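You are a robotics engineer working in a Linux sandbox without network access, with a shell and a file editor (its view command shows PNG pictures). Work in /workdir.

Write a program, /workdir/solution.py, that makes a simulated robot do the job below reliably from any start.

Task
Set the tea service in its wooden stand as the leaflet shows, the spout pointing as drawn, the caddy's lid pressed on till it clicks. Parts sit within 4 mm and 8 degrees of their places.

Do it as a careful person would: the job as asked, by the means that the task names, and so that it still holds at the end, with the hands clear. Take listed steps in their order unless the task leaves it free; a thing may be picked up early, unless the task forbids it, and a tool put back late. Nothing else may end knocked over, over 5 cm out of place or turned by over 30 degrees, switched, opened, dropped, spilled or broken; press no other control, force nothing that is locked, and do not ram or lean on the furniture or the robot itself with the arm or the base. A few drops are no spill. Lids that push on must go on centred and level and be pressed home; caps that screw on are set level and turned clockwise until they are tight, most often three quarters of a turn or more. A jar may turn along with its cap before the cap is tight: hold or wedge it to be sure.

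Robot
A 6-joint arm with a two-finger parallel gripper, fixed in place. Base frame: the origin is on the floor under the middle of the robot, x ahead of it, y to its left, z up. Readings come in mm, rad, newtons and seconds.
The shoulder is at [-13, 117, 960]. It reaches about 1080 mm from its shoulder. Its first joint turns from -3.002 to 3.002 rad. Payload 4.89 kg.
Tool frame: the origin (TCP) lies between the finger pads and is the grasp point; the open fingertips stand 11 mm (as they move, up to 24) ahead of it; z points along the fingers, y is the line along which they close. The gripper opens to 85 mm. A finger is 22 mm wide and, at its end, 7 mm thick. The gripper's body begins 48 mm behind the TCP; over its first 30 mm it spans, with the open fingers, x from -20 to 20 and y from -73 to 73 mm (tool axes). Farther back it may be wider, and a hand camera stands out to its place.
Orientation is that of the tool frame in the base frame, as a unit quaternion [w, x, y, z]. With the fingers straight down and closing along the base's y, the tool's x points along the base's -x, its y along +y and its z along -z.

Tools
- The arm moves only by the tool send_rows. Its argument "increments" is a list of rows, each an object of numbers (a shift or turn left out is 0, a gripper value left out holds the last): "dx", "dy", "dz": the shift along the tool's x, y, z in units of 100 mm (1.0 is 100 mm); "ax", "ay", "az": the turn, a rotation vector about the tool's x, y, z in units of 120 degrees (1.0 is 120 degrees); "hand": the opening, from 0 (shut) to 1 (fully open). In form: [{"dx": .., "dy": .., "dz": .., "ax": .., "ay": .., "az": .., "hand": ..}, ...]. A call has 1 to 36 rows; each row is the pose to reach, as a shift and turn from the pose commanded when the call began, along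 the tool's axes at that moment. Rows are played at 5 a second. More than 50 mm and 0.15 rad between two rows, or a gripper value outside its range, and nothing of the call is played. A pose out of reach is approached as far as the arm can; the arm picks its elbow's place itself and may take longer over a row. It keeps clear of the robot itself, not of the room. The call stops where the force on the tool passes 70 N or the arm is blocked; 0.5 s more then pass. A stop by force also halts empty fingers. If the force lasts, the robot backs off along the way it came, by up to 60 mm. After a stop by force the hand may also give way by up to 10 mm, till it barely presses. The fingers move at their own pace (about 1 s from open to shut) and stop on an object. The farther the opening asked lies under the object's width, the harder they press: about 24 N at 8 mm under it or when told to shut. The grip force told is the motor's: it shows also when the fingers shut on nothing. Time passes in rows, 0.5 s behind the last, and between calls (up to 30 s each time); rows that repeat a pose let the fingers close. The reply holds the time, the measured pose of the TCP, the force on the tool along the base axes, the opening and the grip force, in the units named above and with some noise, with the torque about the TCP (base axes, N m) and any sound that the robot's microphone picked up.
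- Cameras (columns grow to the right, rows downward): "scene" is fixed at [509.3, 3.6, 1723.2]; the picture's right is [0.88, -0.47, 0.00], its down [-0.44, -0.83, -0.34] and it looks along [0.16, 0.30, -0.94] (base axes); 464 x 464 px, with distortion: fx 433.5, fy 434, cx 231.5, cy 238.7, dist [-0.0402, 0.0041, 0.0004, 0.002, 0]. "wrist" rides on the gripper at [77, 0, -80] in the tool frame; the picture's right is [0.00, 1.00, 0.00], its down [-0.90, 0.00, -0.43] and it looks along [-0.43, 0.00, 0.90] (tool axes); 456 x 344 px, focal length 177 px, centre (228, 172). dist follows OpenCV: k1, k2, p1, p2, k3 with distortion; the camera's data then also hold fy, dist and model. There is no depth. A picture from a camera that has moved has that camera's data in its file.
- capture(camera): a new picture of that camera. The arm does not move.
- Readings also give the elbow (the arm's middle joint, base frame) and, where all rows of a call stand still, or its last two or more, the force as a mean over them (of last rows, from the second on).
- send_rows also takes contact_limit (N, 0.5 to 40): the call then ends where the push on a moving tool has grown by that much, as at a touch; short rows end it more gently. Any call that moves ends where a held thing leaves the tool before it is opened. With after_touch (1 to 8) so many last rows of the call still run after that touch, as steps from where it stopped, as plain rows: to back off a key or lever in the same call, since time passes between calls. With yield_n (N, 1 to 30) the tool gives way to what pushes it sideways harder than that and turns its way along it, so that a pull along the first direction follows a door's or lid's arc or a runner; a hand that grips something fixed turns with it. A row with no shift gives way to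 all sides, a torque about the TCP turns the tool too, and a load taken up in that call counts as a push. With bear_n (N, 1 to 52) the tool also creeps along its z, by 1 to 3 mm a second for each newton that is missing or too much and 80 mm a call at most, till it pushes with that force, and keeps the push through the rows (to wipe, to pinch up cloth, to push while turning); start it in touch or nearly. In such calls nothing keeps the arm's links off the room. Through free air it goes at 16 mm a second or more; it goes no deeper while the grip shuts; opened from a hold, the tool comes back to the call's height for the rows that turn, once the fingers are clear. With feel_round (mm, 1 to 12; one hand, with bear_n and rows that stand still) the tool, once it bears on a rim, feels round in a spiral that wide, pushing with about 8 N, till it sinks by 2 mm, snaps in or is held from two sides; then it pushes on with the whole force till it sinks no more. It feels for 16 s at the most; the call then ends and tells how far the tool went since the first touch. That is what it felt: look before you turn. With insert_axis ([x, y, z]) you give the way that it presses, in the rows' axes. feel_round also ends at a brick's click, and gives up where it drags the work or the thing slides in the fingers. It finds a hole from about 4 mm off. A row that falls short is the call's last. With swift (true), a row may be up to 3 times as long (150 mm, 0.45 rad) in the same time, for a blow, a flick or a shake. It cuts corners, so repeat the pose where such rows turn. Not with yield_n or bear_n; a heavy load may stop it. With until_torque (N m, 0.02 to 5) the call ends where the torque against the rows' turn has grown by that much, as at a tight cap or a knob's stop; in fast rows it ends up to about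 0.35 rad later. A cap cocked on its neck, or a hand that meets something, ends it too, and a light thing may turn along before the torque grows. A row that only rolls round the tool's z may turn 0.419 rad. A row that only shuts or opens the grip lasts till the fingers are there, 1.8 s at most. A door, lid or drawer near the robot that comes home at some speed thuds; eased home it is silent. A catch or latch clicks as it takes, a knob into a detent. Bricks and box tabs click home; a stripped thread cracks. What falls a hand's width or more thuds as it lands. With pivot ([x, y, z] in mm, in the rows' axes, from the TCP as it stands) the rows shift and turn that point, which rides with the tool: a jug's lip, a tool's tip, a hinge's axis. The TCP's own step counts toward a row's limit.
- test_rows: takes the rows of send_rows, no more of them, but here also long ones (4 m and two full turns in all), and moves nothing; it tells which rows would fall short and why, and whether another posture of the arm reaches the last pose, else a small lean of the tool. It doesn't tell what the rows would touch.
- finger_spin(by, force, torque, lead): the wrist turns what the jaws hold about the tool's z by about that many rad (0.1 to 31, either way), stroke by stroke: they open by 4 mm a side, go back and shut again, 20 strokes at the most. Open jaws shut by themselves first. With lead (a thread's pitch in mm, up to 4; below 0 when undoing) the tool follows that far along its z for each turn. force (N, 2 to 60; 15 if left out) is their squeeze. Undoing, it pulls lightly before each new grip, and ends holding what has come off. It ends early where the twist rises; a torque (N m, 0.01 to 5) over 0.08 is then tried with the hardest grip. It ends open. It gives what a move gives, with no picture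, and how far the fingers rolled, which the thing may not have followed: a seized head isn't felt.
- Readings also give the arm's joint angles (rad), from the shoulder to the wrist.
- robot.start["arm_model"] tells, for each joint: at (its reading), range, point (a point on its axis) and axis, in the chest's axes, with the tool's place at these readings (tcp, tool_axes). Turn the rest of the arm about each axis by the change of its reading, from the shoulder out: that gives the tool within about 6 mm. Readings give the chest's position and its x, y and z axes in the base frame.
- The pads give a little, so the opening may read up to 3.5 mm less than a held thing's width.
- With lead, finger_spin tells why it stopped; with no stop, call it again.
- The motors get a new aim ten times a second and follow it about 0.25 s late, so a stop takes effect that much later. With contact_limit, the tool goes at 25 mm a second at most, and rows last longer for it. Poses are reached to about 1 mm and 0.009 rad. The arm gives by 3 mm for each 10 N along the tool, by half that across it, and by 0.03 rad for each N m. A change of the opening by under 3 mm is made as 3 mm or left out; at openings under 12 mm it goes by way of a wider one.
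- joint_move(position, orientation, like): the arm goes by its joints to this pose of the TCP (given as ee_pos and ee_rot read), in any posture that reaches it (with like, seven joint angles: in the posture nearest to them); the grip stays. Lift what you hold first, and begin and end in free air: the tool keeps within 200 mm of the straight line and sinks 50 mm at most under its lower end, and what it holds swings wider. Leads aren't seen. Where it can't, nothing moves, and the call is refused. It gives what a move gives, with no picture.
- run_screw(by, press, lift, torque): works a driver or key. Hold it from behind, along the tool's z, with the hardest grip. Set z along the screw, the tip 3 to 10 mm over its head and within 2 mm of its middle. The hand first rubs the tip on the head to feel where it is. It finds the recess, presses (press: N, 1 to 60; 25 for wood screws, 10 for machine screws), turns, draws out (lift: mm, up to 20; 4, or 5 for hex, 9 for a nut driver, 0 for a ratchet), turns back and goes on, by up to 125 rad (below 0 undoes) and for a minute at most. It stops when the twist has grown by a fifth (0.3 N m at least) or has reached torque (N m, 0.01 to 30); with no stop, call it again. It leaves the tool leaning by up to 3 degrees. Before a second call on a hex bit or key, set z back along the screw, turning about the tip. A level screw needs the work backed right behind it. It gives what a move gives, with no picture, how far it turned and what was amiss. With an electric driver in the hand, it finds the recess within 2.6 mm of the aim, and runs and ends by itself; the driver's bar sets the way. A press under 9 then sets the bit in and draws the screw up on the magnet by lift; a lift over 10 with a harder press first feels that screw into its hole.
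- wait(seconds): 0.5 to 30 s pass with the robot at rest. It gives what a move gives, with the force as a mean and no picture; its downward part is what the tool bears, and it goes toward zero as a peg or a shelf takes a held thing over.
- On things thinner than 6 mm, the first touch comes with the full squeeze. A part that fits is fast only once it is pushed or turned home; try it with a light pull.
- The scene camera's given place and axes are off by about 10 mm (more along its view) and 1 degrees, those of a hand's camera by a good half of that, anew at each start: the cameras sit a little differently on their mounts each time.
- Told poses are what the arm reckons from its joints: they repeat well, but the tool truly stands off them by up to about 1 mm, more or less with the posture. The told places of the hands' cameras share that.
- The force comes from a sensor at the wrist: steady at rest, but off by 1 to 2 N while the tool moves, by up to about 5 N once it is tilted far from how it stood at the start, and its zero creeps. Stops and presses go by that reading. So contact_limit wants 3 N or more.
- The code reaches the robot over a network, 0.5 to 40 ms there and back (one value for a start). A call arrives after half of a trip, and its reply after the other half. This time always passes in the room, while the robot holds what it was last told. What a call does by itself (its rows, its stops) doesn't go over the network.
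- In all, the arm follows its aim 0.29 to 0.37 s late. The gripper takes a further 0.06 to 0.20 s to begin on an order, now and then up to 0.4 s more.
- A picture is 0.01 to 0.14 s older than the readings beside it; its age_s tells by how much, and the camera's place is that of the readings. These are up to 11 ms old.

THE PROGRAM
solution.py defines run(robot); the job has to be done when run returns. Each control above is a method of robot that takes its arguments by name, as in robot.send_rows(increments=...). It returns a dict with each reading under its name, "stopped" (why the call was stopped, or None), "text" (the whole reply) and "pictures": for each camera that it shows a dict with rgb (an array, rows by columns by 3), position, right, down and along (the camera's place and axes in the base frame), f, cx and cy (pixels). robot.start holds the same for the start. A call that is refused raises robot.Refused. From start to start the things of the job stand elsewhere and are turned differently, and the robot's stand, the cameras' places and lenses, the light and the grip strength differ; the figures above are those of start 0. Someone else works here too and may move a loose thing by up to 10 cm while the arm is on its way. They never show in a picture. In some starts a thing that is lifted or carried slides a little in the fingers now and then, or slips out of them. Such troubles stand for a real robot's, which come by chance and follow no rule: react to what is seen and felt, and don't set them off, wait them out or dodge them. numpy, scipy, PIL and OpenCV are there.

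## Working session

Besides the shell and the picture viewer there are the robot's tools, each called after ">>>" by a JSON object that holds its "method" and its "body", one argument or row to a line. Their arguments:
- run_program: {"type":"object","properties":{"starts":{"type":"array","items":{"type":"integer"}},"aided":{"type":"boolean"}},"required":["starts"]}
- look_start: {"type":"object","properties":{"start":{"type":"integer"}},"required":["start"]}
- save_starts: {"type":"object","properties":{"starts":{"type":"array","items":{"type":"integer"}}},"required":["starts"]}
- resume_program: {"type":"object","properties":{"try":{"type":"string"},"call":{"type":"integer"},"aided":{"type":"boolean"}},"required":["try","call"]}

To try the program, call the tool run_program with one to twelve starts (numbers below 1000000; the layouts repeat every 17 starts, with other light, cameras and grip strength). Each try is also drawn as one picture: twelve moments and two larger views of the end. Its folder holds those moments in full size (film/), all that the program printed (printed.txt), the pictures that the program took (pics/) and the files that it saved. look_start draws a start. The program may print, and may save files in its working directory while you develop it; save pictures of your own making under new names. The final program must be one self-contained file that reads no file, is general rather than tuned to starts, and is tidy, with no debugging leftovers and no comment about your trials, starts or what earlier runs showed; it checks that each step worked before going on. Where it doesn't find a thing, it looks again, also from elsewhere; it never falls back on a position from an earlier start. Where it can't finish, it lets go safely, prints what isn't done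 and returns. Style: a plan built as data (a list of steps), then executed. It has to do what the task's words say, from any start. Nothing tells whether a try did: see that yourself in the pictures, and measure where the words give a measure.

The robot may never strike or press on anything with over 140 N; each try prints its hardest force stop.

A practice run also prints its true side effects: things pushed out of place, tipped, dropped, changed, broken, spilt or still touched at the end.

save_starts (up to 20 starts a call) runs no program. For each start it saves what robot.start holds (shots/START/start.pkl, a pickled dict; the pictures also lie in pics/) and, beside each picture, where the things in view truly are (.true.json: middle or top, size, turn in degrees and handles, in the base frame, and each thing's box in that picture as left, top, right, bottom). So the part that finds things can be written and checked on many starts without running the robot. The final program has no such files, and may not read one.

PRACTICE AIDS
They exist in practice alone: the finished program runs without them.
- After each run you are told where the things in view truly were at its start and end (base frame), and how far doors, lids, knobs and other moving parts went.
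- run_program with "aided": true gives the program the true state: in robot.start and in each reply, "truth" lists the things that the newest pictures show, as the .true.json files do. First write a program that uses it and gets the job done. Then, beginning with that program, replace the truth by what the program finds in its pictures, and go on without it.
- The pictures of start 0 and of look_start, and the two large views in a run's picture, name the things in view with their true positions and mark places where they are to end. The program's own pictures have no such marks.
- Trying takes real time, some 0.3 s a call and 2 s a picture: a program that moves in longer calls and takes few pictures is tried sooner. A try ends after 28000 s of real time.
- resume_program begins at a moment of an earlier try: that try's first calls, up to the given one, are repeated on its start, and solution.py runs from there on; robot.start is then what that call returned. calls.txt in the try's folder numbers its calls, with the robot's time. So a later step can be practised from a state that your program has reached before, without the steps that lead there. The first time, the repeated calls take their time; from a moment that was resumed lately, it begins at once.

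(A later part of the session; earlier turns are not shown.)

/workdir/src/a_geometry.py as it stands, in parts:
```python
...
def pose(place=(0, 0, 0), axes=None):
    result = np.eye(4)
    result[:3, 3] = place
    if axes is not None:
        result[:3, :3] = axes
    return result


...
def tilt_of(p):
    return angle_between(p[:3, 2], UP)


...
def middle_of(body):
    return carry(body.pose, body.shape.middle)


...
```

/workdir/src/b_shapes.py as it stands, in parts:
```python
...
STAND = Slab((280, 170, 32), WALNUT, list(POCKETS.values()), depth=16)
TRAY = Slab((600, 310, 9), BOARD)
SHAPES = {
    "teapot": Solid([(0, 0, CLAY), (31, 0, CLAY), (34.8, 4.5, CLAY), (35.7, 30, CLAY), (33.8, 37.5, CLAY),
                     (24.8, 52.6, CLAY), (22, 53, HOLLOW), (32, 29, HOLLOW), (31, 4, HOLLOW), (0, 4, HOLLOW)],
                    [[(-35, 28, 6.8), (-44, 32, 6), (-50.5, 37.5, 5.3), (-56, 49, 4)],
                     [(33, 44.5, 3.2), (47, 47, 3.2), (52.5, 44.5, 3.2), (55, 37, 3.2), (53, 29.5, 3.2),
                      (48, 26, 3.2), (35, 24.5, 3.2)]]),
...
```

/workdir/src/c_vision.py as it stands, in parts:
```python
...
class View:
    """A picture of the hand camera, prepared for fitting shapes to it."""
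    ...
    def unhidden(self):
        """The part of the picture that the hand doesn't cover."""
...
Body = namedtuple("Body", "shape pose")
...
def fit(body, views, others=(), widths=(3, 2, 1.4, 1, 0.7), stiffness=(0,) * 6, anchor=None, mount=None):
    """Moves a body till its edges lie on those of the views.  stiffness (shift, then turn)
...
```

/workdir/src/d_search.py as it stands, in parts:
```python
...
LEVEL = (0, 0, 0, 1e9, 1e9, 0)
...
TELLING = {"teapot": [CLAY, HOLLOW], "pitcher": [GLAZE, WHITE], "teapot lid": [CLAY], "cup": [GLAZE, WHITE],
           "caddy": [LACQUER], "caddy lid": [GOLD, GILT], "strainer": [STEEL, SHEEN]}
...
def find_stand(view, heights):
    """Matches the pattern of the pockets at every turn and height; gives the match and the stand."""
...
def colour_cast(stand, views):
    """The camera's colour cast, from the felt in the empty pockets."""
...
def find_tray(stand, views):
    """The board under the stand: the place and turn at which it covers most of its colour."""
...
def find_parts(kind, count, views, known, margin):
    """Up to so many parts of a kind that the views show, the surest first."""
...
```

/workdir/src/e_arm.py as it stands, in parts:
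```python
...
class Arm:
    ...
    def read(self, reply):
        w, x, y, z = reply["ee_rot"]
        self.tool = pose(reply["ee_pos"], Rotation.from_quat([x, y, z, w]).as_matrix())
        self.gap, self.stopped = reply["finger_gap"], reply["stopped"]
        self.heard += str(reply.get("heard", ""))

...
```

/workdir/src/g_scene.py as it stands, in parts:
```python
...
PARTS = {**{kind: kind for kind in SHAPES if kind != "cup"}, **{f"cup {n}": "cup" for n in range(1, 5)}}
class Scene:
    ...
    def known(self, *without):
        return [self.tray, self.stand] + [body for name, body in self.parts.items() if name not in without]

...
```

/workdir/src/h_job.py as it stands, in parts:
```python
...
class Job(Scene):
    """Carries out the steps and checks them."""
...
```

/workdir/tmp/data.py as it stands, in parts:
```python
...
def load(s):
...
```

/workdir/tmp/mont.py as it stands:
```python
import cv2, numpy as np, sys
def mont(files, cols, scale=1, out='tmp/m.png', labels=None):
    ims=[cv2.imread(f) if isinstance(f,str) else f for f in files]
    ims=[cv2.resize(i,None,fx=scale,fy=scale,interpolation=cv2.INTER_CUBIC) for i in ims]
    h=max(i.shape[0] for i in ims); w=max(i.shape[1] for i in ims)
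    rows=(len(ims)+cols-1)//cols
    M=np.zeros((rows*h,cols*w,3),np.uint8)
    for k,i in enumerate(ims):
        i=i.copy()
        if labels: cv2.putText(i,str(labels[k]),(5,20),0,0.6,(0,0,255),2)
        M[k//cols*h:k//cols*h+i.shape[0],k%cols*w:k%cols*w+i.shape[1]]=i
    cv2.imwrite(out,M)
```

```bash
cd /workdir && cat src/f_planning.py src/g_scene.py
```

```text
# ------------------------------------------------------------------ choosing grips

# Where the pads meet a part (height over its foot), its width there, and how far the tips may pass that spot.
Grip = namedtuple("Grip", "level width depths")
GRIPS = {"teapot": Grip(30, 71.4, (11, 7)), "teapot lid": Grip(25, 15.8, (6, 4)), "pitcher": Grip(56, 54.4, (18,)),
         "strainer": Grip(25, 57.8, (4.5,)), "caddy": Grip(50, 45.6, (15,)), "caddy lid": Grip(13, 46, (5.5,)),
         "cup": Grip(36, 45.2, (15, 11))}
PLAY = 13.0


def grasps(kind):
    """Poses of the tool in a part's frame, each with a small cost for being shallow or slanted."""
    level, width, depths = GRIPS[kind]
    for pitch in range(-180, 180, 12):
        for depth in depths:
            for yaw in range(0, 360, 15):
                axes = about_z(yaw) @ turn([0, np.radians(pitch), 0]) @ DOWN
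                yield pose(UP * level - axes[:, 2] * (fingertip(width) - depth), axes), 0.1 * (depths[0] - depth)


@lru_cache(maxsize=None)
def hand_points(gap):
    """Points on the hand, with the least room that each must have and the room that is wished for."""
    groups = [np.vstack([box_points(low, high, spacing) for low, high in boxes])
              for boxes, spacing in ((hand_boxes(gap)[:4], 5.5), (hand_boxes(gap)[4:-1], 11))]
    groups.append(np.vstack([circle(16) * 38 - UP * back for back in range(98, 240, 20)]))
    return np.vstack([np.column_stack([points, np.tile(room, (len(points), 1))])
                      for points, room in zip(groups, ((1.2, 6), (4, 16), (8, 30)))])


def tightness(tool, points, bodies):
    """For each body, how near the points and the wrist come to it: 0 as wished, 1 the least room."""
    wrist = np.column_stack([posture(tool).wrist, [60] * 3, [100] * 3])
    points = np.vstack([np.column_stack([carry(tool, points[:, :3]), points[:, 3:]]), wrist])
    result = np.zeros(len(bodies))
    for i, body in enumerate(bodies):
        near = points[np.linalg.norm(points[:, :3] - middle_of(body), axis=1) < body.shape.span + points[:, 4]]
        room = body.shape.distance(carry(inverse(body.pose), near[:, :3]))
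        result[i] = ((near[:, 4] - room) / (near[:, 4] - near[:, 3])).max(initial=0)
    return result


def crowding(tool, width, bodies):
    """The cost of coming straight down to a pose, gripping or letting go there, and rising again."""
    tight = np.zeros(len(bodies))
    for gap, lift in ((width + 5, 0), (width + PLAY, 0), (width + PLAY, 15), (width + PLAY, 35)):
        points = hand_points(min(gap, FULL_OPENING))
        tight = np.maximum(tight, tightness(shifted(tool, UP * lift), points, bodies))
        if tight.max() > 1:
            return np.inf
    return 3 * (tight ** 2).sum()


def pose_strain(tool):
    return max(strain(tool), strain(shifted(tool, UP * 50)))


class Releases:
    """The poses in which a part may be left, as (extra cost, pose), among the bodies around."""

    def __init__(self, kind, targets, bodies):
        self.width, self.round = GRIPS[kind].width, not len(SHAPES[kind].beads)
        self.targets, self.bodies, self.costs = targets, bodies, {}

    def cost(self, tool):
        key = (np.round(tool, 2) + 0.0).tobytes()
        if key not in self.costs:
            cost = pose_strain(tool)
            self.costs[key] = cost + crowding(tool, self.width, self.bodies) if cost < np.inf else cost
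        return self.costs[key]

    def best(self, grasp, now, bound=np.inf):
        """The cost and the tool pose for leaving a part that is held by a grasp, the tool being now at a pose."""
        if self.round:
            grasp = pose(axes=about_z(90 - bearing(grasp[:3, 1]))) @ grasp
        best = (bound, None)
        for extra, target in self.targets:
            if extra < best[0]:
                tool = target @ grasp
                cost = extra + 0.15 * (1 - tool[:3, 0] @ now[:3, 0]) + self.cost(tool)
                best = min(best, (cost, tool), key=lambda option: option[0])
        return best


def choose_grasp(kind, part, releases):
    """The grasp that costs least for taking a part and for leaving it."""
    options = [(extra + pose_strain(part.pose @ grasp), grasp) for grasp, extra in grasps(kind)]
    bound, best = np.inf, None
    for cost, grasp in sorted(options, key=lambda option: option[0]):
        if cost >= bound:
            break
        tool = part.pose @ grasp
        cost += crowding(tool, releases.width, releases.bodies + [part])
        if cost < bound:
            leaving, release = releases.best(grasp, tool, bound - cost)
            if release is not None:
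                bound, best = cost + leaving, grasp
    if best is None:
        raise Trouble("no grip is free")
    return best


def all_round(place, extra=0.0):
    return [(extra, pose(place[:3, 3], about_z(degrees) @ place[:3, :3])) for degrees in range(0, 360, 15)]


def free_spots(tray, bodies, count):
    """The roomiest spots on the tray, apart from each other."""
    local = ground_grid((0, 0), TRAY.size[0] / 2, 15, 15).reshape(-1, 3)
    spots = carry(tray.pose, local[(np.abs(local[:, :2]) < TRAY.size[:2] / 2 - 45).all(1)])
    room = np.min([shape.distance(carry(inverse(place), spots)) for shape, place in bodies], 0)
    for _ in range(count):
        spot = spots[room.argmax()]
        if room.max() > 40:
            yield spot - 15 * UP
        room = np.minimum(room, np.linalg.norm(spots - spot, axis=1) / 3)


def view_pose(target, yaw, lean, distance, bodies, floor):
    """A tool pose that shows a point; yaw counts from the way out from the arm's foot."""
    outward = bearing(target - SHOULDER)
    for extra in range(0, 60, 5):
        axes = tipped(-extra, outward) @ tipped(-lean, outward + yaw) @ about_z(outward + yaw) @ DOWN
        tool = pose(target - axes @ [35 - 0.2 * distance, 0, distance], axes)
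        while tool[2, 3] < floor or tightness(tool, hand_points(FULL_OPENING), bodies).max(initial=0) > 0:
            tool = shifted(tool, 5 * (UP - axes[:, 2]))
        if posture(tool).stretch < 785:
            return tool
    raise Trouble("a place is out of reach")
# ------------------------------------------------------------------ looking around

TABLE = Slab((4000, 4000, 100), NOTHING)
LEAFLET = Slab((600, 520, 300), NOTHING)
PARTS = {**{kind: kind for kind in SHAPES if kind != "cup"}, **{f"cup {n}": "cup" for n in range(1, 5)}}


class Scene:
    """What is known of the things on the table, and the moves that find it out."""

    def __init__(self, robot):
        self.robot, self.arm, self.mount = robot, Arm(robot), Mount()
        self.tray = self.stand = self.held = None
        self.parts = {}

    def known(self, *without):
        return [self.tray, self.stand] + [body for name, body in self.parts.items() if name not in without]

    def carried(self):
        return [Body(SHAPES[PARTS[name]], self.arm.tool @ inverse(grasp)) for name, grasp in filter(None, [self.held])]

    def obstacles(self, *without):
        """The known bodies, the table, and the slope behind the tray where the leaflet stands."""
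        if self.tray is None:
            return []
        back = self.tray.pose[:3, 1] * np.sign(self.tray.pose[:3, 1] @ (self.tray.pose[:3, 3] - SHOULDER))
        corners = np.vstack([carry(p, box_points(-s.size / 2, s.size / 2, 1e4)) for s, p in self.known()[:2]])
        table = shifted(self.tray.pose, -UP * TRAY.size[2])
        foot = table[:3, 3] + back * (((corners - table[:3, 3]) @ back).max() + 15)
        slope = pose(foot, tipped(-60, bearing(back)) @ about_z(bearing(back))) @ pose((300, 0, 0))
        return self.known(*without) + [Body(TABLE, table), Body(LEAFLET, slope)]

    @property
    def floor(self):
        """The height at which the empty hand passes over everything."""
        return self.stand.pose[2, 3] + 90

    def look(self):
        picture = self.robot.capture(camera="wrist")["pictures"]["wrist"]
        return View(picture, self.mount, self.arm.tool, self.arm.gap)

    def travel(self, goal):
        """Takes the hand up, across and down; what it holds goes no higher than it must."""
        start, points = self.arm.aim, hand_points(round(self.arm.gap))
        height = min(start[2, 3], goal[2, 3]) if self.held else self.floor
        if self.held:
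            name, grasp = self.held
            skin = carry(inverse(grasp), SHAPES[PARTS[name]].skin)
            points = np.vstack([points, np.column_stack([skin, np.tile((4, 12), (len(skin), 1))])])
        bodies = self.obstacles()
        for _ in range(20):
            across = [raised(start, height)] + between(raised(start, height), raised(goal, height), 10)
            if all(tightness(tool, points, bodies).max(initial=0) < 0.1 for tool in across):
                break
            height += 8
        self.arm.go([raised(start, height), raised(goal, height), goal], pace=25 if self.held else 45)

    def view_of(self, target, yaw, lean, distance):
        self.travel(view_pose(target, yaw, lean, distance, self.obstacles(), self.floor))
        return self.look()

    def spot_stand(self):
        """Looks down from high up, in one direction after another, till the stand shows."""
        for toward in (25, -10, 55, -45):
            self.arm.go([raised(self.arm.aim, 1000), pose(SHOULDER + 560 * heading(toward) + 160 * UP, DOWN)])
            view = self.look()
            match, stand = find_stand(view, range(716, 840, 30) if self.stand is None else [self.stand.pose[2, 3]])
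            if match > 0.45:
                self.stand = fit(stand, [view], widths=(3, 2, 1.4, 1), stiffness=LEVEL)
                return view
        raise Trouble("the stand is not to be seen")

    def calibrate(self):
        """Fits the stand and the camera's offset to views from all round, then finds the tray and the parts."""
        self.tray, self.mount.error = None, np.zeros(6)
        views = [self.spot_stand()]
        rounds = ([(-200, -50, 0, 210), (200, 10, 0, 210)],
                  [(0, 80, 20, 150), (0, 40, -12, 150), (0, -20, 25, 150), (0, -40, -12, 150), (0, -100, 20, 150)])
        for shots in rounds:
            middle = self.stand.pose[:3, 3]
            views += [self.view_of(middle + [-110 * bool(side), side, 0], *shot) for side, *shot in shots]
            self.stand = fit(self.stand, views, (), (6, 4, 3, 2, 1.4, 1, 0.7), LEVEL, mount=self.mount)
        if support(self.stand, views) < 0.65:
            raise Trouble("the stand's pictures do not agree")
        for view in views:
            view.free = view.unhidden()
        self.mount.cast = colour_cast(self.stand, views)
        self.tray = find_tray(self.stand, views)
        self.search(views)

    def search(self, views=()):
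        """Looks over the table for the parts whose place isn't known, from more places and farther out each time."""
        views = list(views)
        for margin, distance, shots in ((50, 210, [(-200, 0), (200, 0)] + [(0, -60), (0, 60)] * (not views)),
                                        (130, 160, [(x, y) for x in (-280, -90, 90, 280) for y in (-130, 100)])):
            if len(self.parts) == len(PARTS):
                return
            for x, y in shots:
                target = carry(self.tray.pose, (x, y, 0))
                views.append(self.view_of(target, 0, 10, distance))
            for kind in TELLING:
                names = [name for name in PARTS if PARTS[name] == kind and name not in self.parts]
                found = find_parts(kind, len(names), views, self.known(), margin) if names else []
                self.parts.update(zip(names, sorted(found, key=lambda b: middle_of(b) @ self.stand.pose[:3, 0])))

    def measure(self, name):
        """Looks at a part from two sides and fits it anew; forgets it, and its neighbours, if they aren't there."""
        body = self.parts[name]
        spot = middle_of(body)
        turns = sorted((-45, 45), key=lambda yaw: abs(posture(self.arm.aim).roll + yaw))
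        views = [self.view_of(spot, yaw, 10, 110) for yaw in turns]
        sighting = search_part(PARTS[name], spot, views, self.known(name), [body.pose])
        if sighting.sure:
            self.parts[name] = stood_up(sighting.body, views, self.known(name))
        else:
            del self.parts[name]
        for other, body in list(self.parts.items()):
            if other != name and np.linalg.norm(middle_of(body) - spot) < 130 and not self.on_stand(body):
                sighting = search_part(PARTS[other], middle_of(body), views, self.known(other), [body.pose], reach=6)
                if sighting.area > 2 * body.shape.radius * body.shape.height and not sighting.sure:
                    del self.parts[other]

    def on_stand(self, body):
        return (np.abs(carry(inverse(self.stand.pose), middle_of(body))[:2]) < STAND.size[:2] / 2).all()

    def locate(self, name):
        """Measures a part, after a search for all parts whose place isn't known."""
        for _ in range(3):
            self.search()
            if name in self.parts:
                count = len(self.parts)
                self.measure(name)
                if len(self.parts) == count:
                    break
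        if name not in self.parts:
            raise Trouble("it is not to be seen")

    def refit_stand(self, views):
        """Follows a small shift of the stand; tells whether it is borne out."""
        others = self.known()[2:] + self.carried()
        stand = fit(self.stand, views, others, (4, 3, 2, 1.4, 1, 0.7), (0, 0, 1e6, 1e9, 1e9, 0))
        if support(stand, views, others) < 0.6:
            return False
        if moved(stand, self.stand) > 1.5:
            self.stand = stand
        return True

    def review(self):
        """Looks over everything, and looks closer at what isn't as it was."""
        views = [self.view_of(carry(self.tray.pose, (x, 0, 0)), 0, 10, 190) for x in (-170, 0, 170)]
        if not self.refit_stand(views):
            self.spot_stand()
            views = [self.view_of(self.stand.pose[:3, 3], yaw, 10, 170) for yaw in (-50, 0, 50)]
            if not self.refit_stand(views):
                raise Trouble("the stand is not to be seen")
        for name, body in list(self.parts.items()):
            sighting = judge(body, best_views(views, middle_of(body), 2), self.known(name))
            if not sighting.sure and not self.held and name in self.parts:
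                self.measure(name)
```

```bash
cd /workdir && cat src/h_job.py src/z_dev.py tmp/chk.py tmp/build.py
```

```text
# ------------------------------------------------------------------ the job

# A step: the part, what it goes on, its foot's place there, how deep it goes in, and what else counts.
Step = namedtuple("Step", "part base seat depth keyed clicks", defaults=(False, False))


def in_pocket(part, **options):
    return Step(part, "stand", (*POCKETS[part][:2], -STAND.depth), STAND.depth, **options)


def on_rim(part, base, depth, **options):
    return Step(part, base, (0, 0, SHAPES[base].height - depth), depth, **options)


PLAN = [
    in_pocket("teapot", keyed=True),
    on_rim("teapot lid", "teapot", 7.3),
    in_pocket("pitcher"),
    on_rim("strainer", "pitcher", 20),
    in_pocket("caddy"),
    on_rim("caddy lid", "caddy", 6, clicks=True),
    in_pocket("cup 1"),
    in_pocket("cup 2"),
    in_pocket("cup 3"),
    in_pocket("cup 4"),
]
STEPS = {step.part: step for step in PLAN}
IN_PADS = (3, 300, 3, 1e5, 2e3, 2e3)


class Job(Scene):
    """Carries out the steps and checks them."""

    def __init__(self, robot):
        super().__init__(robot)
        self.clicked = False

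    def seat(self, step):
        base = self.stand if step.base == "stand" else self.parts.get(step.base)
        if base is None or (step.base != "stand" and not self.in_place(STEPS[step.base])):
            raise Trouble(f"the {step.base} is not in its place")
        return base.pose @ pose(step.seat)

    def in_place(self, step):
        if step.part not in self.parts or (step.base != "stand" and not self.in_place(STEPS[step.base])):
            return False
        error = inverse(self.seat(step)) @ self.parts[step.part].pose
        turned = abs(bearing(error[:3, 0])) if step.keyed else 0
        return np.hypot(*error[:2, 3]) < 3 and abs(error[2, 3]) < 3 and tilt_of(error) < 5.5 and turned < 4

    def done(self, step):
        return self.in_place(step) and (self.clicked or not step.clicks)

    def set_downs(self, name, extra, lying=False):
        """Poses on free spots of the tray, where a part can wait for another grip."""
        shape = SHAPES[PARTS[name]]
        attitudes = [(0, np.eye(3))] + [(extra, tipped(tilt, 0)) for tilt in (87, -87) if lying]
        return [target for spot in free_spots(self.tray, self.known(name)[1:], 3) for more, axes in attitudes
                for target in all_round(resting(shape, spot, axes, spot[2]), extra + more)]

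    def releases(self, step, overturned=False):
        """The part's seat, or else places on the way there."""
        seat = levelled(self.seat(step))
        targets = [(0.0, seat)] + all_round(seat, 4.0)[1:] if step.keyed else all_round(seat)
        return Releases(PARTS[step.part], targets + self.set_downs(step.part, 6.0, overturned), self.obstacles(step.part))

    def pick(self, step):
        """Grips a part so that it can be left at its seat, or on the way there."""
        name, kind, arm = step.part, PARTS[step.part], self.arm
        part, grip = self.parts[name], GRIPS[kind]
        tool = part.pose @ choose_grasp(kind, part, self.releases(step, tilt_of(part.pose) > 110))
        arm.opening = min(grip.width + PLAY, FULL_OPENING)
        self.travel(shifted(tool, UP * 55))
        if not judge(part, [self.look()], self.known(name)).sure:
            raise Trouble("it has moved")
        if arm.feel(tool, 5, 6):
            raise Trouble("the fingers met something")
        arm.set_gap(0)
        if abs(arm.gap - grip.width) > 6:
            raise Trouble("the grip missed")
        place = inverse(arm.tool) @ self.parts.pop(name).pose
        self.held = name, inverse(shifted(place, (0, -carry(place, UP * grip.level)[1], 0)))

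    def check_hold(self, view):
        """Measures the held part in the hand; tells whether it has slid."""
        (name, grasp), view = self.held, view.from_hand()
        shape, grip = SHAPES[PARTS[name]], GRIPS[PARTS[name]]
        before = Body(shape, inverse(grasp))
        pads, sag = carry(before.pose, UP * grip.level), self.arm.tool[2, :3] * [-1, 0, -1]
        guesses = [pose(pads + slide * sag, turn([0, swing, 0])) @ shifted(before.pose, -pads)
                   for slide in (0, 5, 10) for swing in (0, -0.25, 0.25)]
        sightings = [judge(fit(Body(shape, guess), [view], (), (3, 2, 1.4, 1, 0.7), IN_PADS), [view], [])
                     for guess in guesses]
        best = max(sightings, key=lambda s: s.colour + 2 * s.edges - 0.01 * moved(s.body, before))
        slid = best.sure and moved(best.body, before) > 2.5
        if slid:
            self.held = name, inverse(best.body.pose)
        return slid

    def hover(self, step):
        """Brings the held part over its target, with the hold and the stand checked; gives the tool's goal."""
        for _ in range(4):
            name, grasp = self.held
            tool = self.releases(step).best(grasp, self.arm.tool)[1]
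            if tool is None:
                tool = self.releases(step, overturned=True).best(grasp, self.arm.tool)[1]
            if tool is None:
                raise Trouble("there is no room to leave it")
            self.travel(shifted(tool, UP * (step.depth + 14)))
            view, stand = self.look(), self.stand
            slid = self.check_hold(view)
            if self.on_stand(self.carried()[0]) and not self.refit_stand([view]):
                raise Trouble("the stand has moved")
            if not slid and self.stand is stand:
                break
        return tool

    def put(self, step):
        """Lowers the held part till it rests, feeling for the opening if it meets the rim."""
        arm = self.arm
        for again in (False, True, True):
            tool = self.hover(step)
            arm.go([shifted(tool, UP * (step.depth + 5))])
            arm.feel(shifted(tool, -UP * 6), 1.2, 4)
            if again and self.holding() and arm.tool[2, 3] - tool[2, 3] > 3:
                arm.bear_down(10, feel_round=5)
                arm.rise(3)
            if not self.holding() or arm.tool[2, 3] - tool[2, 3] < 3:
                break
        self.let_go()

    def holding(self):
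        return self.held is not None and self.arm.gap > GRIPS[PARTS[self.held[0]]].width - 7

    def let_go(self):
        """Opens the hand where it is and draws it clear."""
        arm, name = self.arm, self.held[0]
        if self.holding():
            self.parts[name] = self.carried()[0]
            arm.set_gap(arm.gap + PLAY)
        self.held = None
        arm.rise(45)
        arm.opening = FULL_OPENING

    def press(self, step):
        """Presses on the middle of a lid with the shut fingers, harder and harder till it clicks."""
        arm, lid = self.arm, self.parts[step.part]
        top = levelled(lid.pose) @ pose(UP * lid.shape.height)
        touch = pose(axes=DOWN) @ pose(-UP * fingertip(0))
        tools = [place @ pose(axes=tipped(lean, 0)) @ touch for lean in (0, -12, -24) for _, place in all_round(top)]
        tool = min(tools, key=lambda t: pose_strain(t) + crowding(t, 0, self.obstacles(step.part, step.base)))
        self.travel(shifted(tool, UP * 25))
        arm.set_gap(0)
        arm.go([shifted(tool, UP * 6)])
        if arm.feel(shifted(tool, -UP * 6), 1.2, 4):
            for force in (10, 16, 22, 28, 34, 40, 46, 52, 52):
                if not self.hear_click():
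                    arm.bear_down(force)
        self.hear_click()
        arm.rise(50)
        arm.set_gap(FULL_OPENING)

    def hear_click(self):
        self.clicked = any(sound in self.arm.heard for sound in ("snap", "click"))
        return self.clicked

    def advance(self, step):
        """Takes a step one move further; tells whether a fresh look shows it done."""
        if not self.held:
            self.locate(step.part)
            if step.clicks and self.in_place(step) and not self.hear_click():
                self.press(step)
                self.locate(step.part)
            if self.done(step):
                return True
            self.pick(step)
            if step.clicks:
                self.arm.heard = ""
        self.put(step)
        return False

    def recover(self):
        """Draws the hand clear after a trouble and takes stock."""
        arm = self.arm
        if self.held and not self.holding():
            self.let_go()
        elif not self.held and arm.opening == 0:
            arm.set_gap(arm.gap + PLAY)
        arm.go([raised(arm.aim, self.floor)], pace=15)
        if not self.held:
            arm.opening = FULL_OPENING
        self.review()

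    def put_aside(self):
        """Leaves what is still held on a free spot."""
        name, grasp = self.held
        spots = Releases(PARTS[name], self.set_downs(name, 1.0, lying=True), self.obstacles())
        tool = spots.best(grasp, self.arm.tool)[1]
        if tool is not None:
            self.travel(shifted(tool, UP * 20))
        self.arm.feel(shifted(self.arm.aim, -UP * 200), 2, 4)
        self.let_go()

    def carry_out(self, step):
        for _ in range(7):
            try:
                if self.advance(step):
                    return
            except Trouble as trouble:
                print(f"{step.part}: {trouble}")
                attempt(step.part, self.recover)
        if self.held:
            attempt(step.part, self.put_aside)


def attempt(subject, action, *arguments):
    """Runs an action; reports a trouble and tells whether there was none."""
    try:
        action(*arguments)
    except Trouble as trouble:
        print(f"{subject}: {trouble}")
        return False
    return True


def run(robot):
    job = Job(robot)
    if not any(attempt("survey", job.calibrate) for _ in range(4)):
        print("Not done: the stand was not found, so nothing was set in it.")
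        return
    for _ in range(3):
        for step in PLAN:
            if not job.done(step):
                job.carry_out(step)
        attempt("last look", job.review)
        if all(map(job.done, PLAN)):
            print("The tea service is set.")
            return
    print("Not done:", ", ".join(step.part for step in PLAN if not job.done(step)))
# ---- development only
import pickle as _pickle, time as _time, traceback as _tb
np.set_printoptions(precision=1, suppress=True, linewidth=200)
_NAMES = {'teapot': 'clay teapot', 'pitcher': 'tea pitcher', 'caddy': 'tea caddy', 'cup': 'small tea cup', 'teapot lid': 'teapot lid', 'strainer': 'tea strainer', 'caddy lid': 'caddy lid'}
class _Rec:
    def __init__(s, r): s.r = r; s.start = r.start; s.Refused = r.Refused; s.log = []; s.truth = []; s.n = 0; s.t = 0; s.pics = 0
    def __getattr__(s, k):
        def f(**kw):
            rep = getattr(s.r, k)(**kw); s.n += 1; s.t = rep.get('t', s.t)
            if k == 'capture': s.truth = rep.get('truth', []); s.pics += 1
            s.log.append((k, kw, dict(rep)))
            opts = {a: b for a, b in kw.items() if a not in ('increments', 'insert_axis')}
            extra = {a: b for a, b in rep.items() if a not in _USUAL and not a.startswith('stopped')}
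            usual = 'changed by as much' in str(rep['stopped']) and kw.get('contact_limit') == 4
            if k != 'capture' and (rep['stopped'] and not usual or extra):
                print('!     #%d' % s.n, opts, 'at', rep['ee_pos'], 'F', rep['contact_force'], 'gap', rep['finger_gap'], str(rep['stopped'])[:110], extra or '')
            return rep
        return f
_USUAL = {'stopped', 'text', 't', 'ee_pos', 'ee_rot', 'contact_force', 'ft_torque', 'finger_gap', 'grip_force', 'joint angles', 'elbow', "joints allow a turn about the tool's z of", 'chest position', 'chest axes', 'truth', 'pictures', 'mean force'}
def _vs(job, name, body):
    T = [t for t in job.robot.truth if t['name'] == _NAMES[PARTS[name]]]
    if not T: return ''
    t = min(T, key=lambda t: np.linalg.norm(t['centre'] - middle_of(body)))
    return 'err %s truetilt %d' % (middle_of(body) - t['centre'], t['tilt'])
def _wrap(owner, name, after):
    f = getattr(owner, name) if isinstance(owner, type) else owner[name]
    def g(*a, **k):
        t0 = _time.process_time(); r = f(*a, **k); after(r, _time.process_time() - t0, *a, **k); return r
    setattr(owner, name, g) if isinstance(owner, type) else owner.__setitem__(name, g)
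_G = globals(); _last = {}
_wrap(_G, 'search_part', lambda r, dt, *a, **k: k or _last.update(s=r))
def _measure(r, dt, job, name):
    s = _last['s']; b = job.parts.get(name, s.body); step = [p for p in PLAN if p.part == name][0]
    try: e = inverse(job.seat(step)) @ b.pose; e = 'SEAT %s yaw %.0f' % (e[:3, 3], bearing(e[:3, 0]) * step.keyed) if np.linalg.norm(e[:3, 3]) < 25 else ''
    except Trouble: e = ''
    print('#%d t%.0f measure %s %s at %s tilt %.0f c%.2f e%.2f' % (job.robot.n, job.robot.t, name, name in job.parts, middle_of(b), tilt_of(s.body.pose), s.colour, s.edges), _vs(job, name, b), e)
_wrap(Scene, 'measure', _measure)
_wrap(Scene, 'search', lambda r, dt, job, *a: dt > .1 and print('! #%d search cpu %.0f missing' % (job.robot.n, dt), [n for n in PARTS if n not in job.parts], 'mount', job.mount.error[:3]))
def _grasp(g, dt, kind, part, rel):
    t = part.pose @ g; c, u = rel.best(g, t)
    print('   grasp pitch %.0f pick lean %.0f roll %.0f str %.0f crowd %.1f | put lean %.0f roll %.0f cost %.1f cpu %.1f' % (lean_of(g), lean_of(t), posture(t).roll, posture(t).stretch, crowding(t, rel.width, rel.bodies + [part]), lean_of(u), posture(u).roll, c, dt))
_wrap(_G, 'choose_grasp', _grasp)
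_ch = Job.check_hold
def _check(job, view):
    name, grasp = job.held; e = Body(SHAPES[PARTS[name]], inverse(grasp)); S = []
    j = _G['judge']; _G['judge'] = lambda *a, **k: S.append(j(*a, **k)) or S[-1]
    r = _ch(job, view); _G['judge'] = j
    s = max(S, key=lambda s: s.colour + 2 * s.edges - 0.01 * moved(s.body, e)); body = s.body
    print('%s#%d   in hand gap %.1f moved %s turn %s c%.2f e%.2f' % ('! SLID ' * bool(r) + '! UNSURE ' * (not s.sure), job.robot.n, job.arm.gap, middle_of(body) - middle_of(e), np.degrees(turn_vector(body.pose[:3, :3] @ e.pose[:3, :3].T)), s.colour, s.edges), _vs(job, name, job.carried()[0]))
    return r
Job.check_hold = _check
_rs = Scene.refit_stand
def _refit(job, views):
    old = job.stand; S = []
    f = _G['support']; _G['support'] = lambda b, *a: S.append((b, f(b, *a))) or S[-1][1]
    r = _rs(job, views); _G['support'] = f
    print('%s   stand moved %.1f %s e%.2f' % ('! ' * (job.stand is not old or not r), moved(S[0][0], old), S[0][0].pose[:3, 3] - old.pose[:3, 3], S[0][1]))
    return r
Scene.refit_stand = _refit
_lg = Job.let_go
def _letgo(job):
    name = job.held[0]
    try: print('#%d   let go off seat' % job.robot.n, (inverse(job.seat(STEPS[name])) @ job.carried()[0].pose)[:3, 3], 'gap', job.arm.gap)
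    except Trouble: pass
    _lg(job)
Job.let_go = _letgo
_wrap(Scene, 'review', lambda r, dt, job: print('#%d reviewed' % job.robot.n))
_run = run
def run(robot):
    r = _Rec(robot)
    try: _run(r)
    except Exception: _tb.print_exc(); print(_tb.format_exc()[-900:])
    print('calls', r.n, 'pics', r.pics, 'robot time', r.t, 'cpu %.0f' % _time.process_time())
    _pickle.dump(r.log, open('log.pkl', 'wb'))
    print(' ' * 2500)
import sys,glob,pickle,numpy as np,re
P={'clay teapot':[(-66,33,27)],'teapot lid':[(-66,33,60)],'tea pitcher':[(36,36,31)],'tea strainer':[(36,36,57)],'tea caddy':[(103.1,36,31)],'caddy lid':[(103.1,36,64)],'small tea cup':[(x,-50,19) for x in(-102,-34,34,102)]}
def check(T):
    S=[t for t in T if 'stand' in t['name']][-1]; a=np.radians(S['yaw']); R=np.array([[np.cos(a),-np.sin(a),0],[np.sin(a),np.cos(a),0],[0,0,1]])
    bad=[];worst=0
    for n,ps in P.items():
        for p in ps:
            C=[t for t in T if t['name']==n]
            if not C: bad.append(n+' unseen'); continue
            t=min(C,key=lambda t:np.linalg.norm(R.T@(np.array(t['centre'])-S['centre'])-p))
            e=R.T@(np.array(t['centre'])-S['centre'])-p; worst=max(worst,np.linalg.norm(e))
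            y=(t['yaw']-S['yaw']+180)%360-180 if n=='clay teapot' else 0
            if np.linalg.norm(e)>3.2 or t.get('tilt',0)>3 or abs(y)>4 or n=='caddy lid' and e[2]>.5: bad.append('%s %s tilt %s yaw %d'%(n,e.round(1),t.get('tilt'),y))
    return 'OK' if not bad else 'BAD %s'%bad, round(worst,1)
if __name__=='__main__':
  for d in sorted(glob.glob('/workdir/runs/%s_*'%sys.argv[1]),key=lambda d:int(d.split('start')[-1])):
    txt=open(d+'/printed.txt').read(); res=''
    try:
        L=pickle.load(open(d+'/log.pkl','rb')); T=[t for k,kw,r in [l for l in L if l[0]=='capture'][-3:] for t in r.get('truth',[])]
        if T: res=check(T)
    except FileNotFoundError: pass
    print('==',d.split('/')[-1],res,*re.findall(r'calls \d+.*',txt),'snap@',*re.findall(r"#\d+ (\{.*?\}) .*'snap'",txt))
    for l in txt.splitlines():
        if l.strip() and (l.startswith('!') or not l.startswith(('#',' ','calls','The tea'))) and 'snap' not in l and not re.match(r'! #2\d search cpu \d+ missing \[\]',l): print('  ',l[:int(sys.argv[2]) if len(sys.argv)>2 else 190])
import glob,sys
fs=sorted(glob.glob('/workdir/src/[a-y]_*.py'))+(['/workdir/src/z_dev.py'] if 'dev' in sys.argv else [])
open('/workdir/solution.py','w').write('\n\n\n'.join(open(f).read().strip('\n') for f in fs)+'\n')
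```

```bash
cd /workdir && ls runs | tail -30; cat tmp/dev.py; cat tmp/data.py; grep -v '^ *$' runs/010_start14/printed.txt | head -50
```

```text
006_start12
006_start15
006_start19
006_start20
006_start21
006_start22
006_start24
006_start26
006_start27
006_start30
006_start31
006_start33
007_start0
008_start0
009_start1
009_start2
009_start3
009_start4
010_start10
010_start11
010_start12
010_start13
010_start14
010_start15
010_start16
010_start5
010_start6
010_start7
010_start8
010_start9
import sys,pickle,glob,json,time
sys.path.insert(0,'/workdir/tmp')
from mont import mont
for f in sorted(glob.glob('/workdir/src/[a-y]_*.py')): exec(compile(open(f).read(),f,'exec'))
np.set_printoptions(precision=2,suppress=True,linewidth=170)
KIND={'clay teapot':'teapot','tea pitcher':'pitcher','tea caddy':'caddy','small tea cup':'cup','teapot lid':'teapot lid','tea strainer':'strainer','caddy lid':'caddy lid'}
def draw(view,bodies,scale=4,box=None,gam=.7):
    im=(255*(view.rgb[...,::-1]/255)**gam).astype(np.uint8).copy()
    im=cv2.resize(im,None,fx=scale,fy=scale,interpolation=cv2.INTER_CUBIC)
    for sh,p in bodies:
        eye=carry(inverse(p),view.pose[:3,3]); px=np.linalg.norm(eye-sh.middle)/view.focal
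        e=visible_edges(sh,eye,px)
        for u in view.project(carry(p,e.points)):
            if np.abs(u).max()<2000: cv2.circle(im,tuple(np.round(((u+.5)*scale-.5)).astype(int)),1,(255,255,0),-1)
    if box is not None:
        c=view.project(carry(bodies[0][1],bodies[0][0].middle)[None])[0]
        im=cv2.getRectSubPix(im,(int(box*scale),int(box*scale)),tuple(map(float,(c+.5)*scale)))
    return im
exec(open('/workdir/tmp/t1.py').read().split("if __name__")[0])
STARTS=(19,20,21,22,24,26,27,12,30,31,15,33)
def load(s):
    D=pickle.load(open(f'/workdir/runs/006_start{s}/log.pkl','rb')); m=Mount()
    t=[t for t in D['truth'] if 'stand' in t['name']][0]
    P=pose(np.array(t['centre'])+[0,0,16],about_z(t['yaw']))
    V=[mkview(l,m) for l in D['log'] if l['tag'] in('cal','high','survey')]
    b=fit(Body(STAND,P),V,widths=(6,4,3,2,1.4,1,.7,.7),stiffness=LEVEL,mount=m)
    V=[mkview(l,m) for l in D['log']]
    things=[t for t in sorted(D['truth'],key=lambda t:-t['centre'][1]) if t['name'] in KIND]
    out=[]
    for i,t in enumerate(things):
        now=[u for u in D['log'][10+2*i]['truth'] if u['name']==t['name']]
        now2=[u for u in D['log'][11+2*i]['truth'] if u['name']==t['name']]
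        moved=not(any(u['centre']==t['centre'] for u in now) and any(u['centre']==t['centre'] for u in now2))
        out.append(dict(kind=KIND[t['name']],t=t,views=V[10+2*i:12+2*i],moved=moved))
    return dict(s=s,mount=m,stand=b,V=V,things=out,D=D)
def truepose(kind,t,toward=0):
    R=tipped(t['tilt'],toward)@about_z(t['yaw'])
    return pose(np.array(t['centre'])-R@SHAPES[kind].middle,R)
! #20 search cpu 64 missing [] mount [ 2.2 -4.2 -4.6]
#24 t67 measure teapot True at [795.9 641.5 768.4] tilt 15 c0.88 e0.78 err [-0.1 -0.5  0.4] truetilt 15 
teapot: no grip is free
   stand moved 0.1 [ 0.1  0.1 -0. ] e0.83
#30 reviewed
#34 t84 measure teapot True at [795.9 641.3 768.4] tilt 15 c0.90 e0.79 err [-0.1 -0.7  0.4] truetilt 15 
teapot: no grip is free
   stand moved 0.2 [0.1 0.  0. ] e0.83
#40 reviewed
#44 t101 measure teapot True at [795.8 641.5 768.6] tilt 15 c0.89 e0.79 err [-0.2 -0.5  0.6] truetilt 15 
teapot: no grip is free
   stand moved 0.1 [-0.  0. -0.] e0.83
#50 reviewed
#54 t118 measure teapot True at [795.8 641.4 768.4] tilt 15 c0.89 e0.79 err [-0.2 -0.6  0.4] truetilt 15 
teapot: no grip is free
   stand moved 0.3 [ 0.3 -0.  -0. ] e0.83
#60 reviewed
#64 t134 measure teapot True at [795.9 641.3 768.5] tilt 15 c0.88 e0.79 err [-0.1 -0.7  0.5] truetilt 15 
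teapot: no grip is free
   stand moved 0.2 [-0.  -0.2  0. ] e0.83
#70 reviewed
#74 t150 measure teapot True at [795.9 641.5 768.6] tilt 15 c0.90 e0.79 err [-0.1 -0.5  0.6] truetilt 15 
teapot: no grip is free
   stand moved 0.2 [ 0.   0.1 -0. ] e0.83
#80 reviewed
#84 t166 measure teapot True at [796.  641.5 768.4] tilt 15 c0.89 e0.79 err [-0.  -0.5  0.4] truetilt 15 
teapot: no grip is free
   stand moved 0.1 [-0.   0.1 -0. ] e0.83
#90 reviewed
#94 t181 measure teapot lid True at [486.  271.3 744.7] tilt 160 c0.98 e0.78 err [  3.   -0.7 -10.3] truetilt 19 
teapot lid: the teapot is not in its place
   stand moved 0.3 [0.1 0.2 0. ] e0.83
#100 reviewed
#104 t193 measure teapot lid True at [485.7 271.4 745.5] tilt 160 c0.97 e0.77 err [ 2.7 -0.6 -9.5] truetilt 19 
teapot lid: the teapot is not in its place
   stand moved 0.3 [-0.  -0.1 -0. ] e0.82
#110 reviewed
#114 t204 measure teapot lid True at [485.7 271.6 745.3] tilt 160 c0.98 e0.78 err [ 2.7 -0.4 -9.7] truetilt 19 
teapot lid: the teapot is not in its place
   stand moved 0.3 [ 0.3 -0.1  0. ] e0.83
#120 reviewed
#124 t218 measure teapot lid True at [485.8 271.5 745.2] tilt 160 c0.98 e0.78 err [ 2.8 -0.5 -9.8] truetilt 19 
teapot lid: the teapot is not in its place
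   stand moved 0.2 [ 0.2  0.1 -0. ] e0.83
#130 reviewed
#134 t230 measure teapot lid True at [485.6 271.5 745.3] tilt 160 c0.98 e0.77 err [ 2.6 -0.5 -9.7] truetilt 19 
teapot lid: the teapot is not in its place
   stand moved 0.1 [ 0.  0. -0.] e0.83
#140 reviewed
#144 t243 measure teapot lid True at [485.6 271.5 745.1] tilt 160 c0.99 e0.77 err [ 2.6 -0.5 -9.9] truetilt 19 
```

```bash
cd /workdir && grep -v '^ *$' runs/010_start7/printed.txt | head -40; echo; grep -v '^ *$' runs/010_start6/printed.txt | head -30
```

```text
! #20 search cpu 65 missing [] mount [ 6.2 -1.2 -0.1]
#24 t67 measure teapot True at [841.  520.  770.8] tilt 1 c0.79 e0.73 err [-0.  -1.  -0.2] truetilt 0 
   grasp pitch 12 pick lean 12 roll -0 str 780 crowd 1.5 | put lean 12 roll -32 cost 0.2 cpu 1.3
#31   in hand gap 71.3 moved [ 1.2 -0.  -1.4] turn [-0.1  0.5  0.7] c0.88 e0.68 err [-0.1 -0.2  0.5] truetilt 0
   stand moved 0.3 [ 0.2 -0.2  0. ] e0.73
#33   let go off seat [-0.5  0.  -0.2] gap 71.3
#39 t98 measure teapot True at [807.  352.8 788.5] tilt 1 c0.68 e0.66 err [-0.  -1.2  1.5] truetilt 0 SEAT [ 0.4 -0.1  1.6] yaw 1
#43 t106 measure teapot lid True at [558.3 246.2 745.5] tilt 160 c0.95 e0.75 err [ 3.3 -0.8 -9.5] truetilt 19 
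teapot lid: no grip is free
   stand moved 0.2 [ 0.1 -0.2 -0. ] e0.77
#53 t120 measure cup 4 True at [580.1  74.6 763.1] tilt 3 c0.94 e0.64 err [-0.9 -0.4  0.1] truetilt 0 
#53 reviewed
#57 t126 measure teapot lid True at [558.4 246.3 745.5] tilt 160 c0.96 e0.75 err [ 3.4 -0.7 -9.5] truetilt 19 
teapot lid: no grip is free
   stand moved 0.2 [ 0.1 -0.2 -0. ] e0.77
#63 reviewed
#67 t140 measure teapot lid True at [558.3 246.2 745.3] tilt 159 c0.96 e0.74 err [ 3.3 -0.8 -9.7] truetilt 19 
teapot lid: no grip is free
   stand moved 0.3 [ 0.2 -0.1 -0. ] e0.77
#73 reviewed
#77 t154 measure teapot lid True at [558.2 246.  745.7] tilt 161 c0.96 e0.75 err [ 3.2 -1.  -9.3] truetilt 19 
teapot lid: no grip is free
   stand moved 0.2 [ 0.1 -0.2 -0. ] e0.77
#83 reviewed
#87 t167 measure teapot lid True at [558.6 246.2 745. ] tilt 159 c0.97 e0.73 err [  3.6  -0.8 -10. ] truetilt 19 
teapot lid: no grip is free
   stand moved 0.2 [ 0.1 -0.1 -0. ] e0.77
#97 t180 measure cup 4 True at [579.9  74.5 763.3] tilt 3 c0.93 e0.63 err [-1.1 -0.5  0.3] truetilt 0 
#97 reviewed
#101 t186 measure teapot lid True at [558.5 246.2 745.1] tilt 158 c0.96 e0.75 err [ 3.5 -0.8 -9.9] truetilt 19 
teapot lid: no grip is free
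   stand moved 0.2 [ 0.  -0.1 -0. ] e0.77
#111 t200 measure strainer True at [628.1 355.7 759.8] tilt 1 c0.84 e0.68 err [ 0.1 -1.3  1.8] truetilt 0 
#111 reviewed
#115 t206 measure teapot lid True at [558.4 246.  745.6] tilt 160 c0.96 e0.74 err [ 3.4 -1.  -9.4] truetilt 19 
teapot lid: no grip is free
   stand moved 0.4 [ 0.1 -0.3  0. ] e0.77
#121 reviewed
#125 t220 measure pitcher True at [589.5  -9.9 775.4] tilt 0 c0.89 e0.68 err [-0.5 -0.9  0.4] truetilt 0 
   grasp pitch 0 pick lean 0 roll -1 str 421 crowd 1.6 | put lean 0 roll 37 cost 0.0 cpu 0.9

! #20 search cpu 67 missing [] mount [ 4.  -2.4 -1. ]
#24 t68 measure teapot True at [835.  565.1 770.6] tilt 0 c0.85 e0.75 err [ 0.   0.1 -0.4] truetilt 0 
teapot: no grip is free
   stand moved 0.3 [ 0.2 -0.2  0. ] e0.82
#30 reviewed
#34 t83 measure teapot True at [835.1 565.  770.6] tilt 0 c0.84 e0.73 err [ 0.1 -0.  -0.4] truetilt 0 
teapot: no grip is free
   stand moved 0.4 [ 0.3 -0.3  0. ] e0.82
#40 reviewed
#44 t98 measure teapot True at [835.  565.2 770.6] tilt 0 c0.84 e0.74 err [ 0.   0.2 -0.4] truetilt 0 
teapot: no grip is free
   stand moved 0.4 [ 0.3 -0.2  0. ] e0.82
#50 reviewed
#54 t113 measure teapot True at [835.  565.1 770.9] tilt 0 c0.84 e0.75 err [ 0.   0.1 -0.1] truetilt 0 
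   grasp pitch 24 pick lean 24 roll -24 str 758 crowd 4.5 | put lean 24 roll -31 cost 0.9 cpu 0.4
#61   in hand gap 71.3 moved [ 0.1  0.1 -1.3] turn [ 0.  -1.2  1.1] c0.94 e0.66 err [-0.3  0.2  0.1] truetilt 0
   stand moved 0.7 [0.2 0.6 0. ] e0.77
#63   let go off seat [-0.3  0.3  0.8] gap 71.3
#69 t143 measure teapot True at [786.  392.6 788.5] tilt 1 c0.68 e0.72 err [ 0.  -0.4  1.5] truetilt 0 SEAT [-0.6  0.5  2.3] yaw 0
#73 t151 measure teapot lid True at [629.3 226.2 758.1] tilt 1 c0.97 e0.78 err [0.3 0.2 0.1] truetilt 0 
   grasp pitch 0 pick lean 0 roll -9 str 503 crowd 1.3 | put lean 0 roll 0 cost 0.0 cpu 1.5
#80   in hand gap 15.7 moved [-0.2 -0.   0.1] turn [ 0.  -0.6  0. ] c0.97 e0.79 err [ 0.   0.2 -0.4] truetilt 0
   stand moved 0.2 [ 0.2 -0.1  0. ] e0.79
#82   let go off seat [ 0.3  0.  -2.6] gap 15.7
#88 t178 measure teapot lid True at [786.1 392.5 820.9] tilt 3 c0.21 e0.68 err [0.1 0.5 0.9] truetilt 0 SEAT [ 0.1  0.  -1.3] yaw 0
#92 t185 measure pitcher True at [732.6 115.  775.6] tilt 1 c0.83 e0.72 err [-0.4 -0.   0.6] truetilt 0 
   grasp pitch 0 pick lean 0 roll -18 str 575 crowd 1.6 | put lean 0 roll -22 cost 0.0 cpu 1.1
#99   in hand gap 54.3 moved [ 0.5 -0.   0.3] turn [-0.   0.6  0. ] c0.65 e0.78 err [ 0.3  0.1 -0. ] truetilt 0
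   stand moved 0.2 [ 0.2 -0.  -0. ] e0.80
#101   let go off seat [0.  0.7 0.5] gap 54.3
```

```bash
cd /workdir && ls runs/010_start14 | head; cat > tmp/replay.py <<'EOF'
# replays a dev log through the current code; stops at call n; gives the job
exec(open('/workdir/tmp/dev.py').read())
class Stop(Exception): pass
class Replay:
    class Refused(Exception): pass
    def __init__(s,d,n):
        s.log=pickle.load(open(f'/workdir/runs/{d}/log.pkl','rb')); s.i=0; s.n=n
        s.start=dict(ee_pos=[361.1,347.3,1010.5],ee_rot=[0,0,1,0],finger_gap=85.3,stopped=None)
    def __getattr__(s,k):
        def f(**kw):
            if s.i>=s.n: raise Stop
            kk,_,rep=s.log[s.i]; s.i+=1
            assert kk==k,(s.i,kk,k)
            return rep
        return f
def views_of(d,mount):
    L=pickle.load(open(f'/workdir/runs/{d}/log.pkl','rb')); V={}
    for i,(k,kw,r) in enumerate(L,1):
        if k=='capture':
            v=View(r['pictures']['wrist'],mount,tool,gap); v.truth=r.get('truth',[]); V[i]=v
        else:
            w,x,y,z=r['ee_rot']; tool=pose(r['ee_pos'],Rotation.from_quat([x,y,z,w]).as_matrix()); gap=r['finger_gap']
    return V
def surveyed(d):
    """stand, tray, mount and parts from the first 20 calls (cached)"""
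    import os
    f=f'/workdir/tmp/cache/{d}.pkl'
    job=Job(Replay(d,20))
    if os.path.exists(f):
        e,c,st,tr,parts=pickle.load(open(f,'rb'))
        job.mount.error,job.mount.cast=e,c; job.stand=Body(STAND,st); job.tray=Body(TRAY,tr); job.parts={n:Body(SHAPES[PARTS[n]],p) for n,p in parts.items()}
        return job
    V=views_of(d,job.mount); vs=[V[i] for i in sorted(V) if i<=20]
    job.stand=fit(find_stand(vs[0],range(716,840,30))[1],vs[:1],widths=(3,2,1.4,1),stiffness=LEVEL)
    for k in (3,8): job.stand=fit(job.stand,vs[:k],(),(6,4,3,2,1.4,1,.7),LEVEL,mount=job.mount)
    for v in vs[:8]: v.free=v.unhidden()
    for v in vs[8:]: v.free=v.unhidden()
    job.mount.cast=colour_cast(job.stand,vs[:8]); job.tray=find_tray(job.stand,vs[:8])
    for kind in TELLING:
        names=[n for n in PARTS if PARTS[n]==kind]
        found=find_parts(kind,len(names),vs,job.known(),50)
        job.parts.update(zip(names,sorted(found,key=lambda b: middle_of(b)@job.stand.pose[:3,0])))
    os.makedirs('/workdir/tmp/cache',exist_ok=True)
    pickle.dump((job.mount.error,job.mount.cast,job.stand.pose,job.tray.pose,{n:b.pose for n,b in job.parts.items()}),open(f,'wb'))
    return job
if __name__=='__main__':
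    for d in sys.argv[1:]:
        j=surveyed(d); print(d,[(n,round(tilt_of(b.pose))) for n,b in j.parts.items()],flush=True)
EOF
export OMP_NUM_THREADS=1 OPENBLAS_NUM_THREADS=1
(python tmp/replay.py 010_start14 010_start6 010_start5 010_start8 009_start3 > tmp/o1.txt 2>&1 &) ; python tmp/replay.py 010_start7 010_start9 009_start4 010_start13 010_start16; sleep 20; cat tmp/o1.txt
```

```text
calls.txt
film
film.png
log.pkl
pics
printed.txt
solution.py
Still running in the background as job /tmp/bash_jobs.1000/71e98e5ab4f6 (pid 2894).
```

```bash
cd /workdir && cat /tmp/bash_jobs.1000/71e98e5ab4f6/stdout; cat tmp/o1.txt; ps aux | grep replay | head; ls tmp/cache
```

```text
calls.txt
film
film.png
log.pkl
pics
printed.txt
solution.py
agent     3016  0.0  0.0   4320  2692 ?        S    05:57   0:00 grep replayls: cannot access 'tmp/cache': No such file or directory
```

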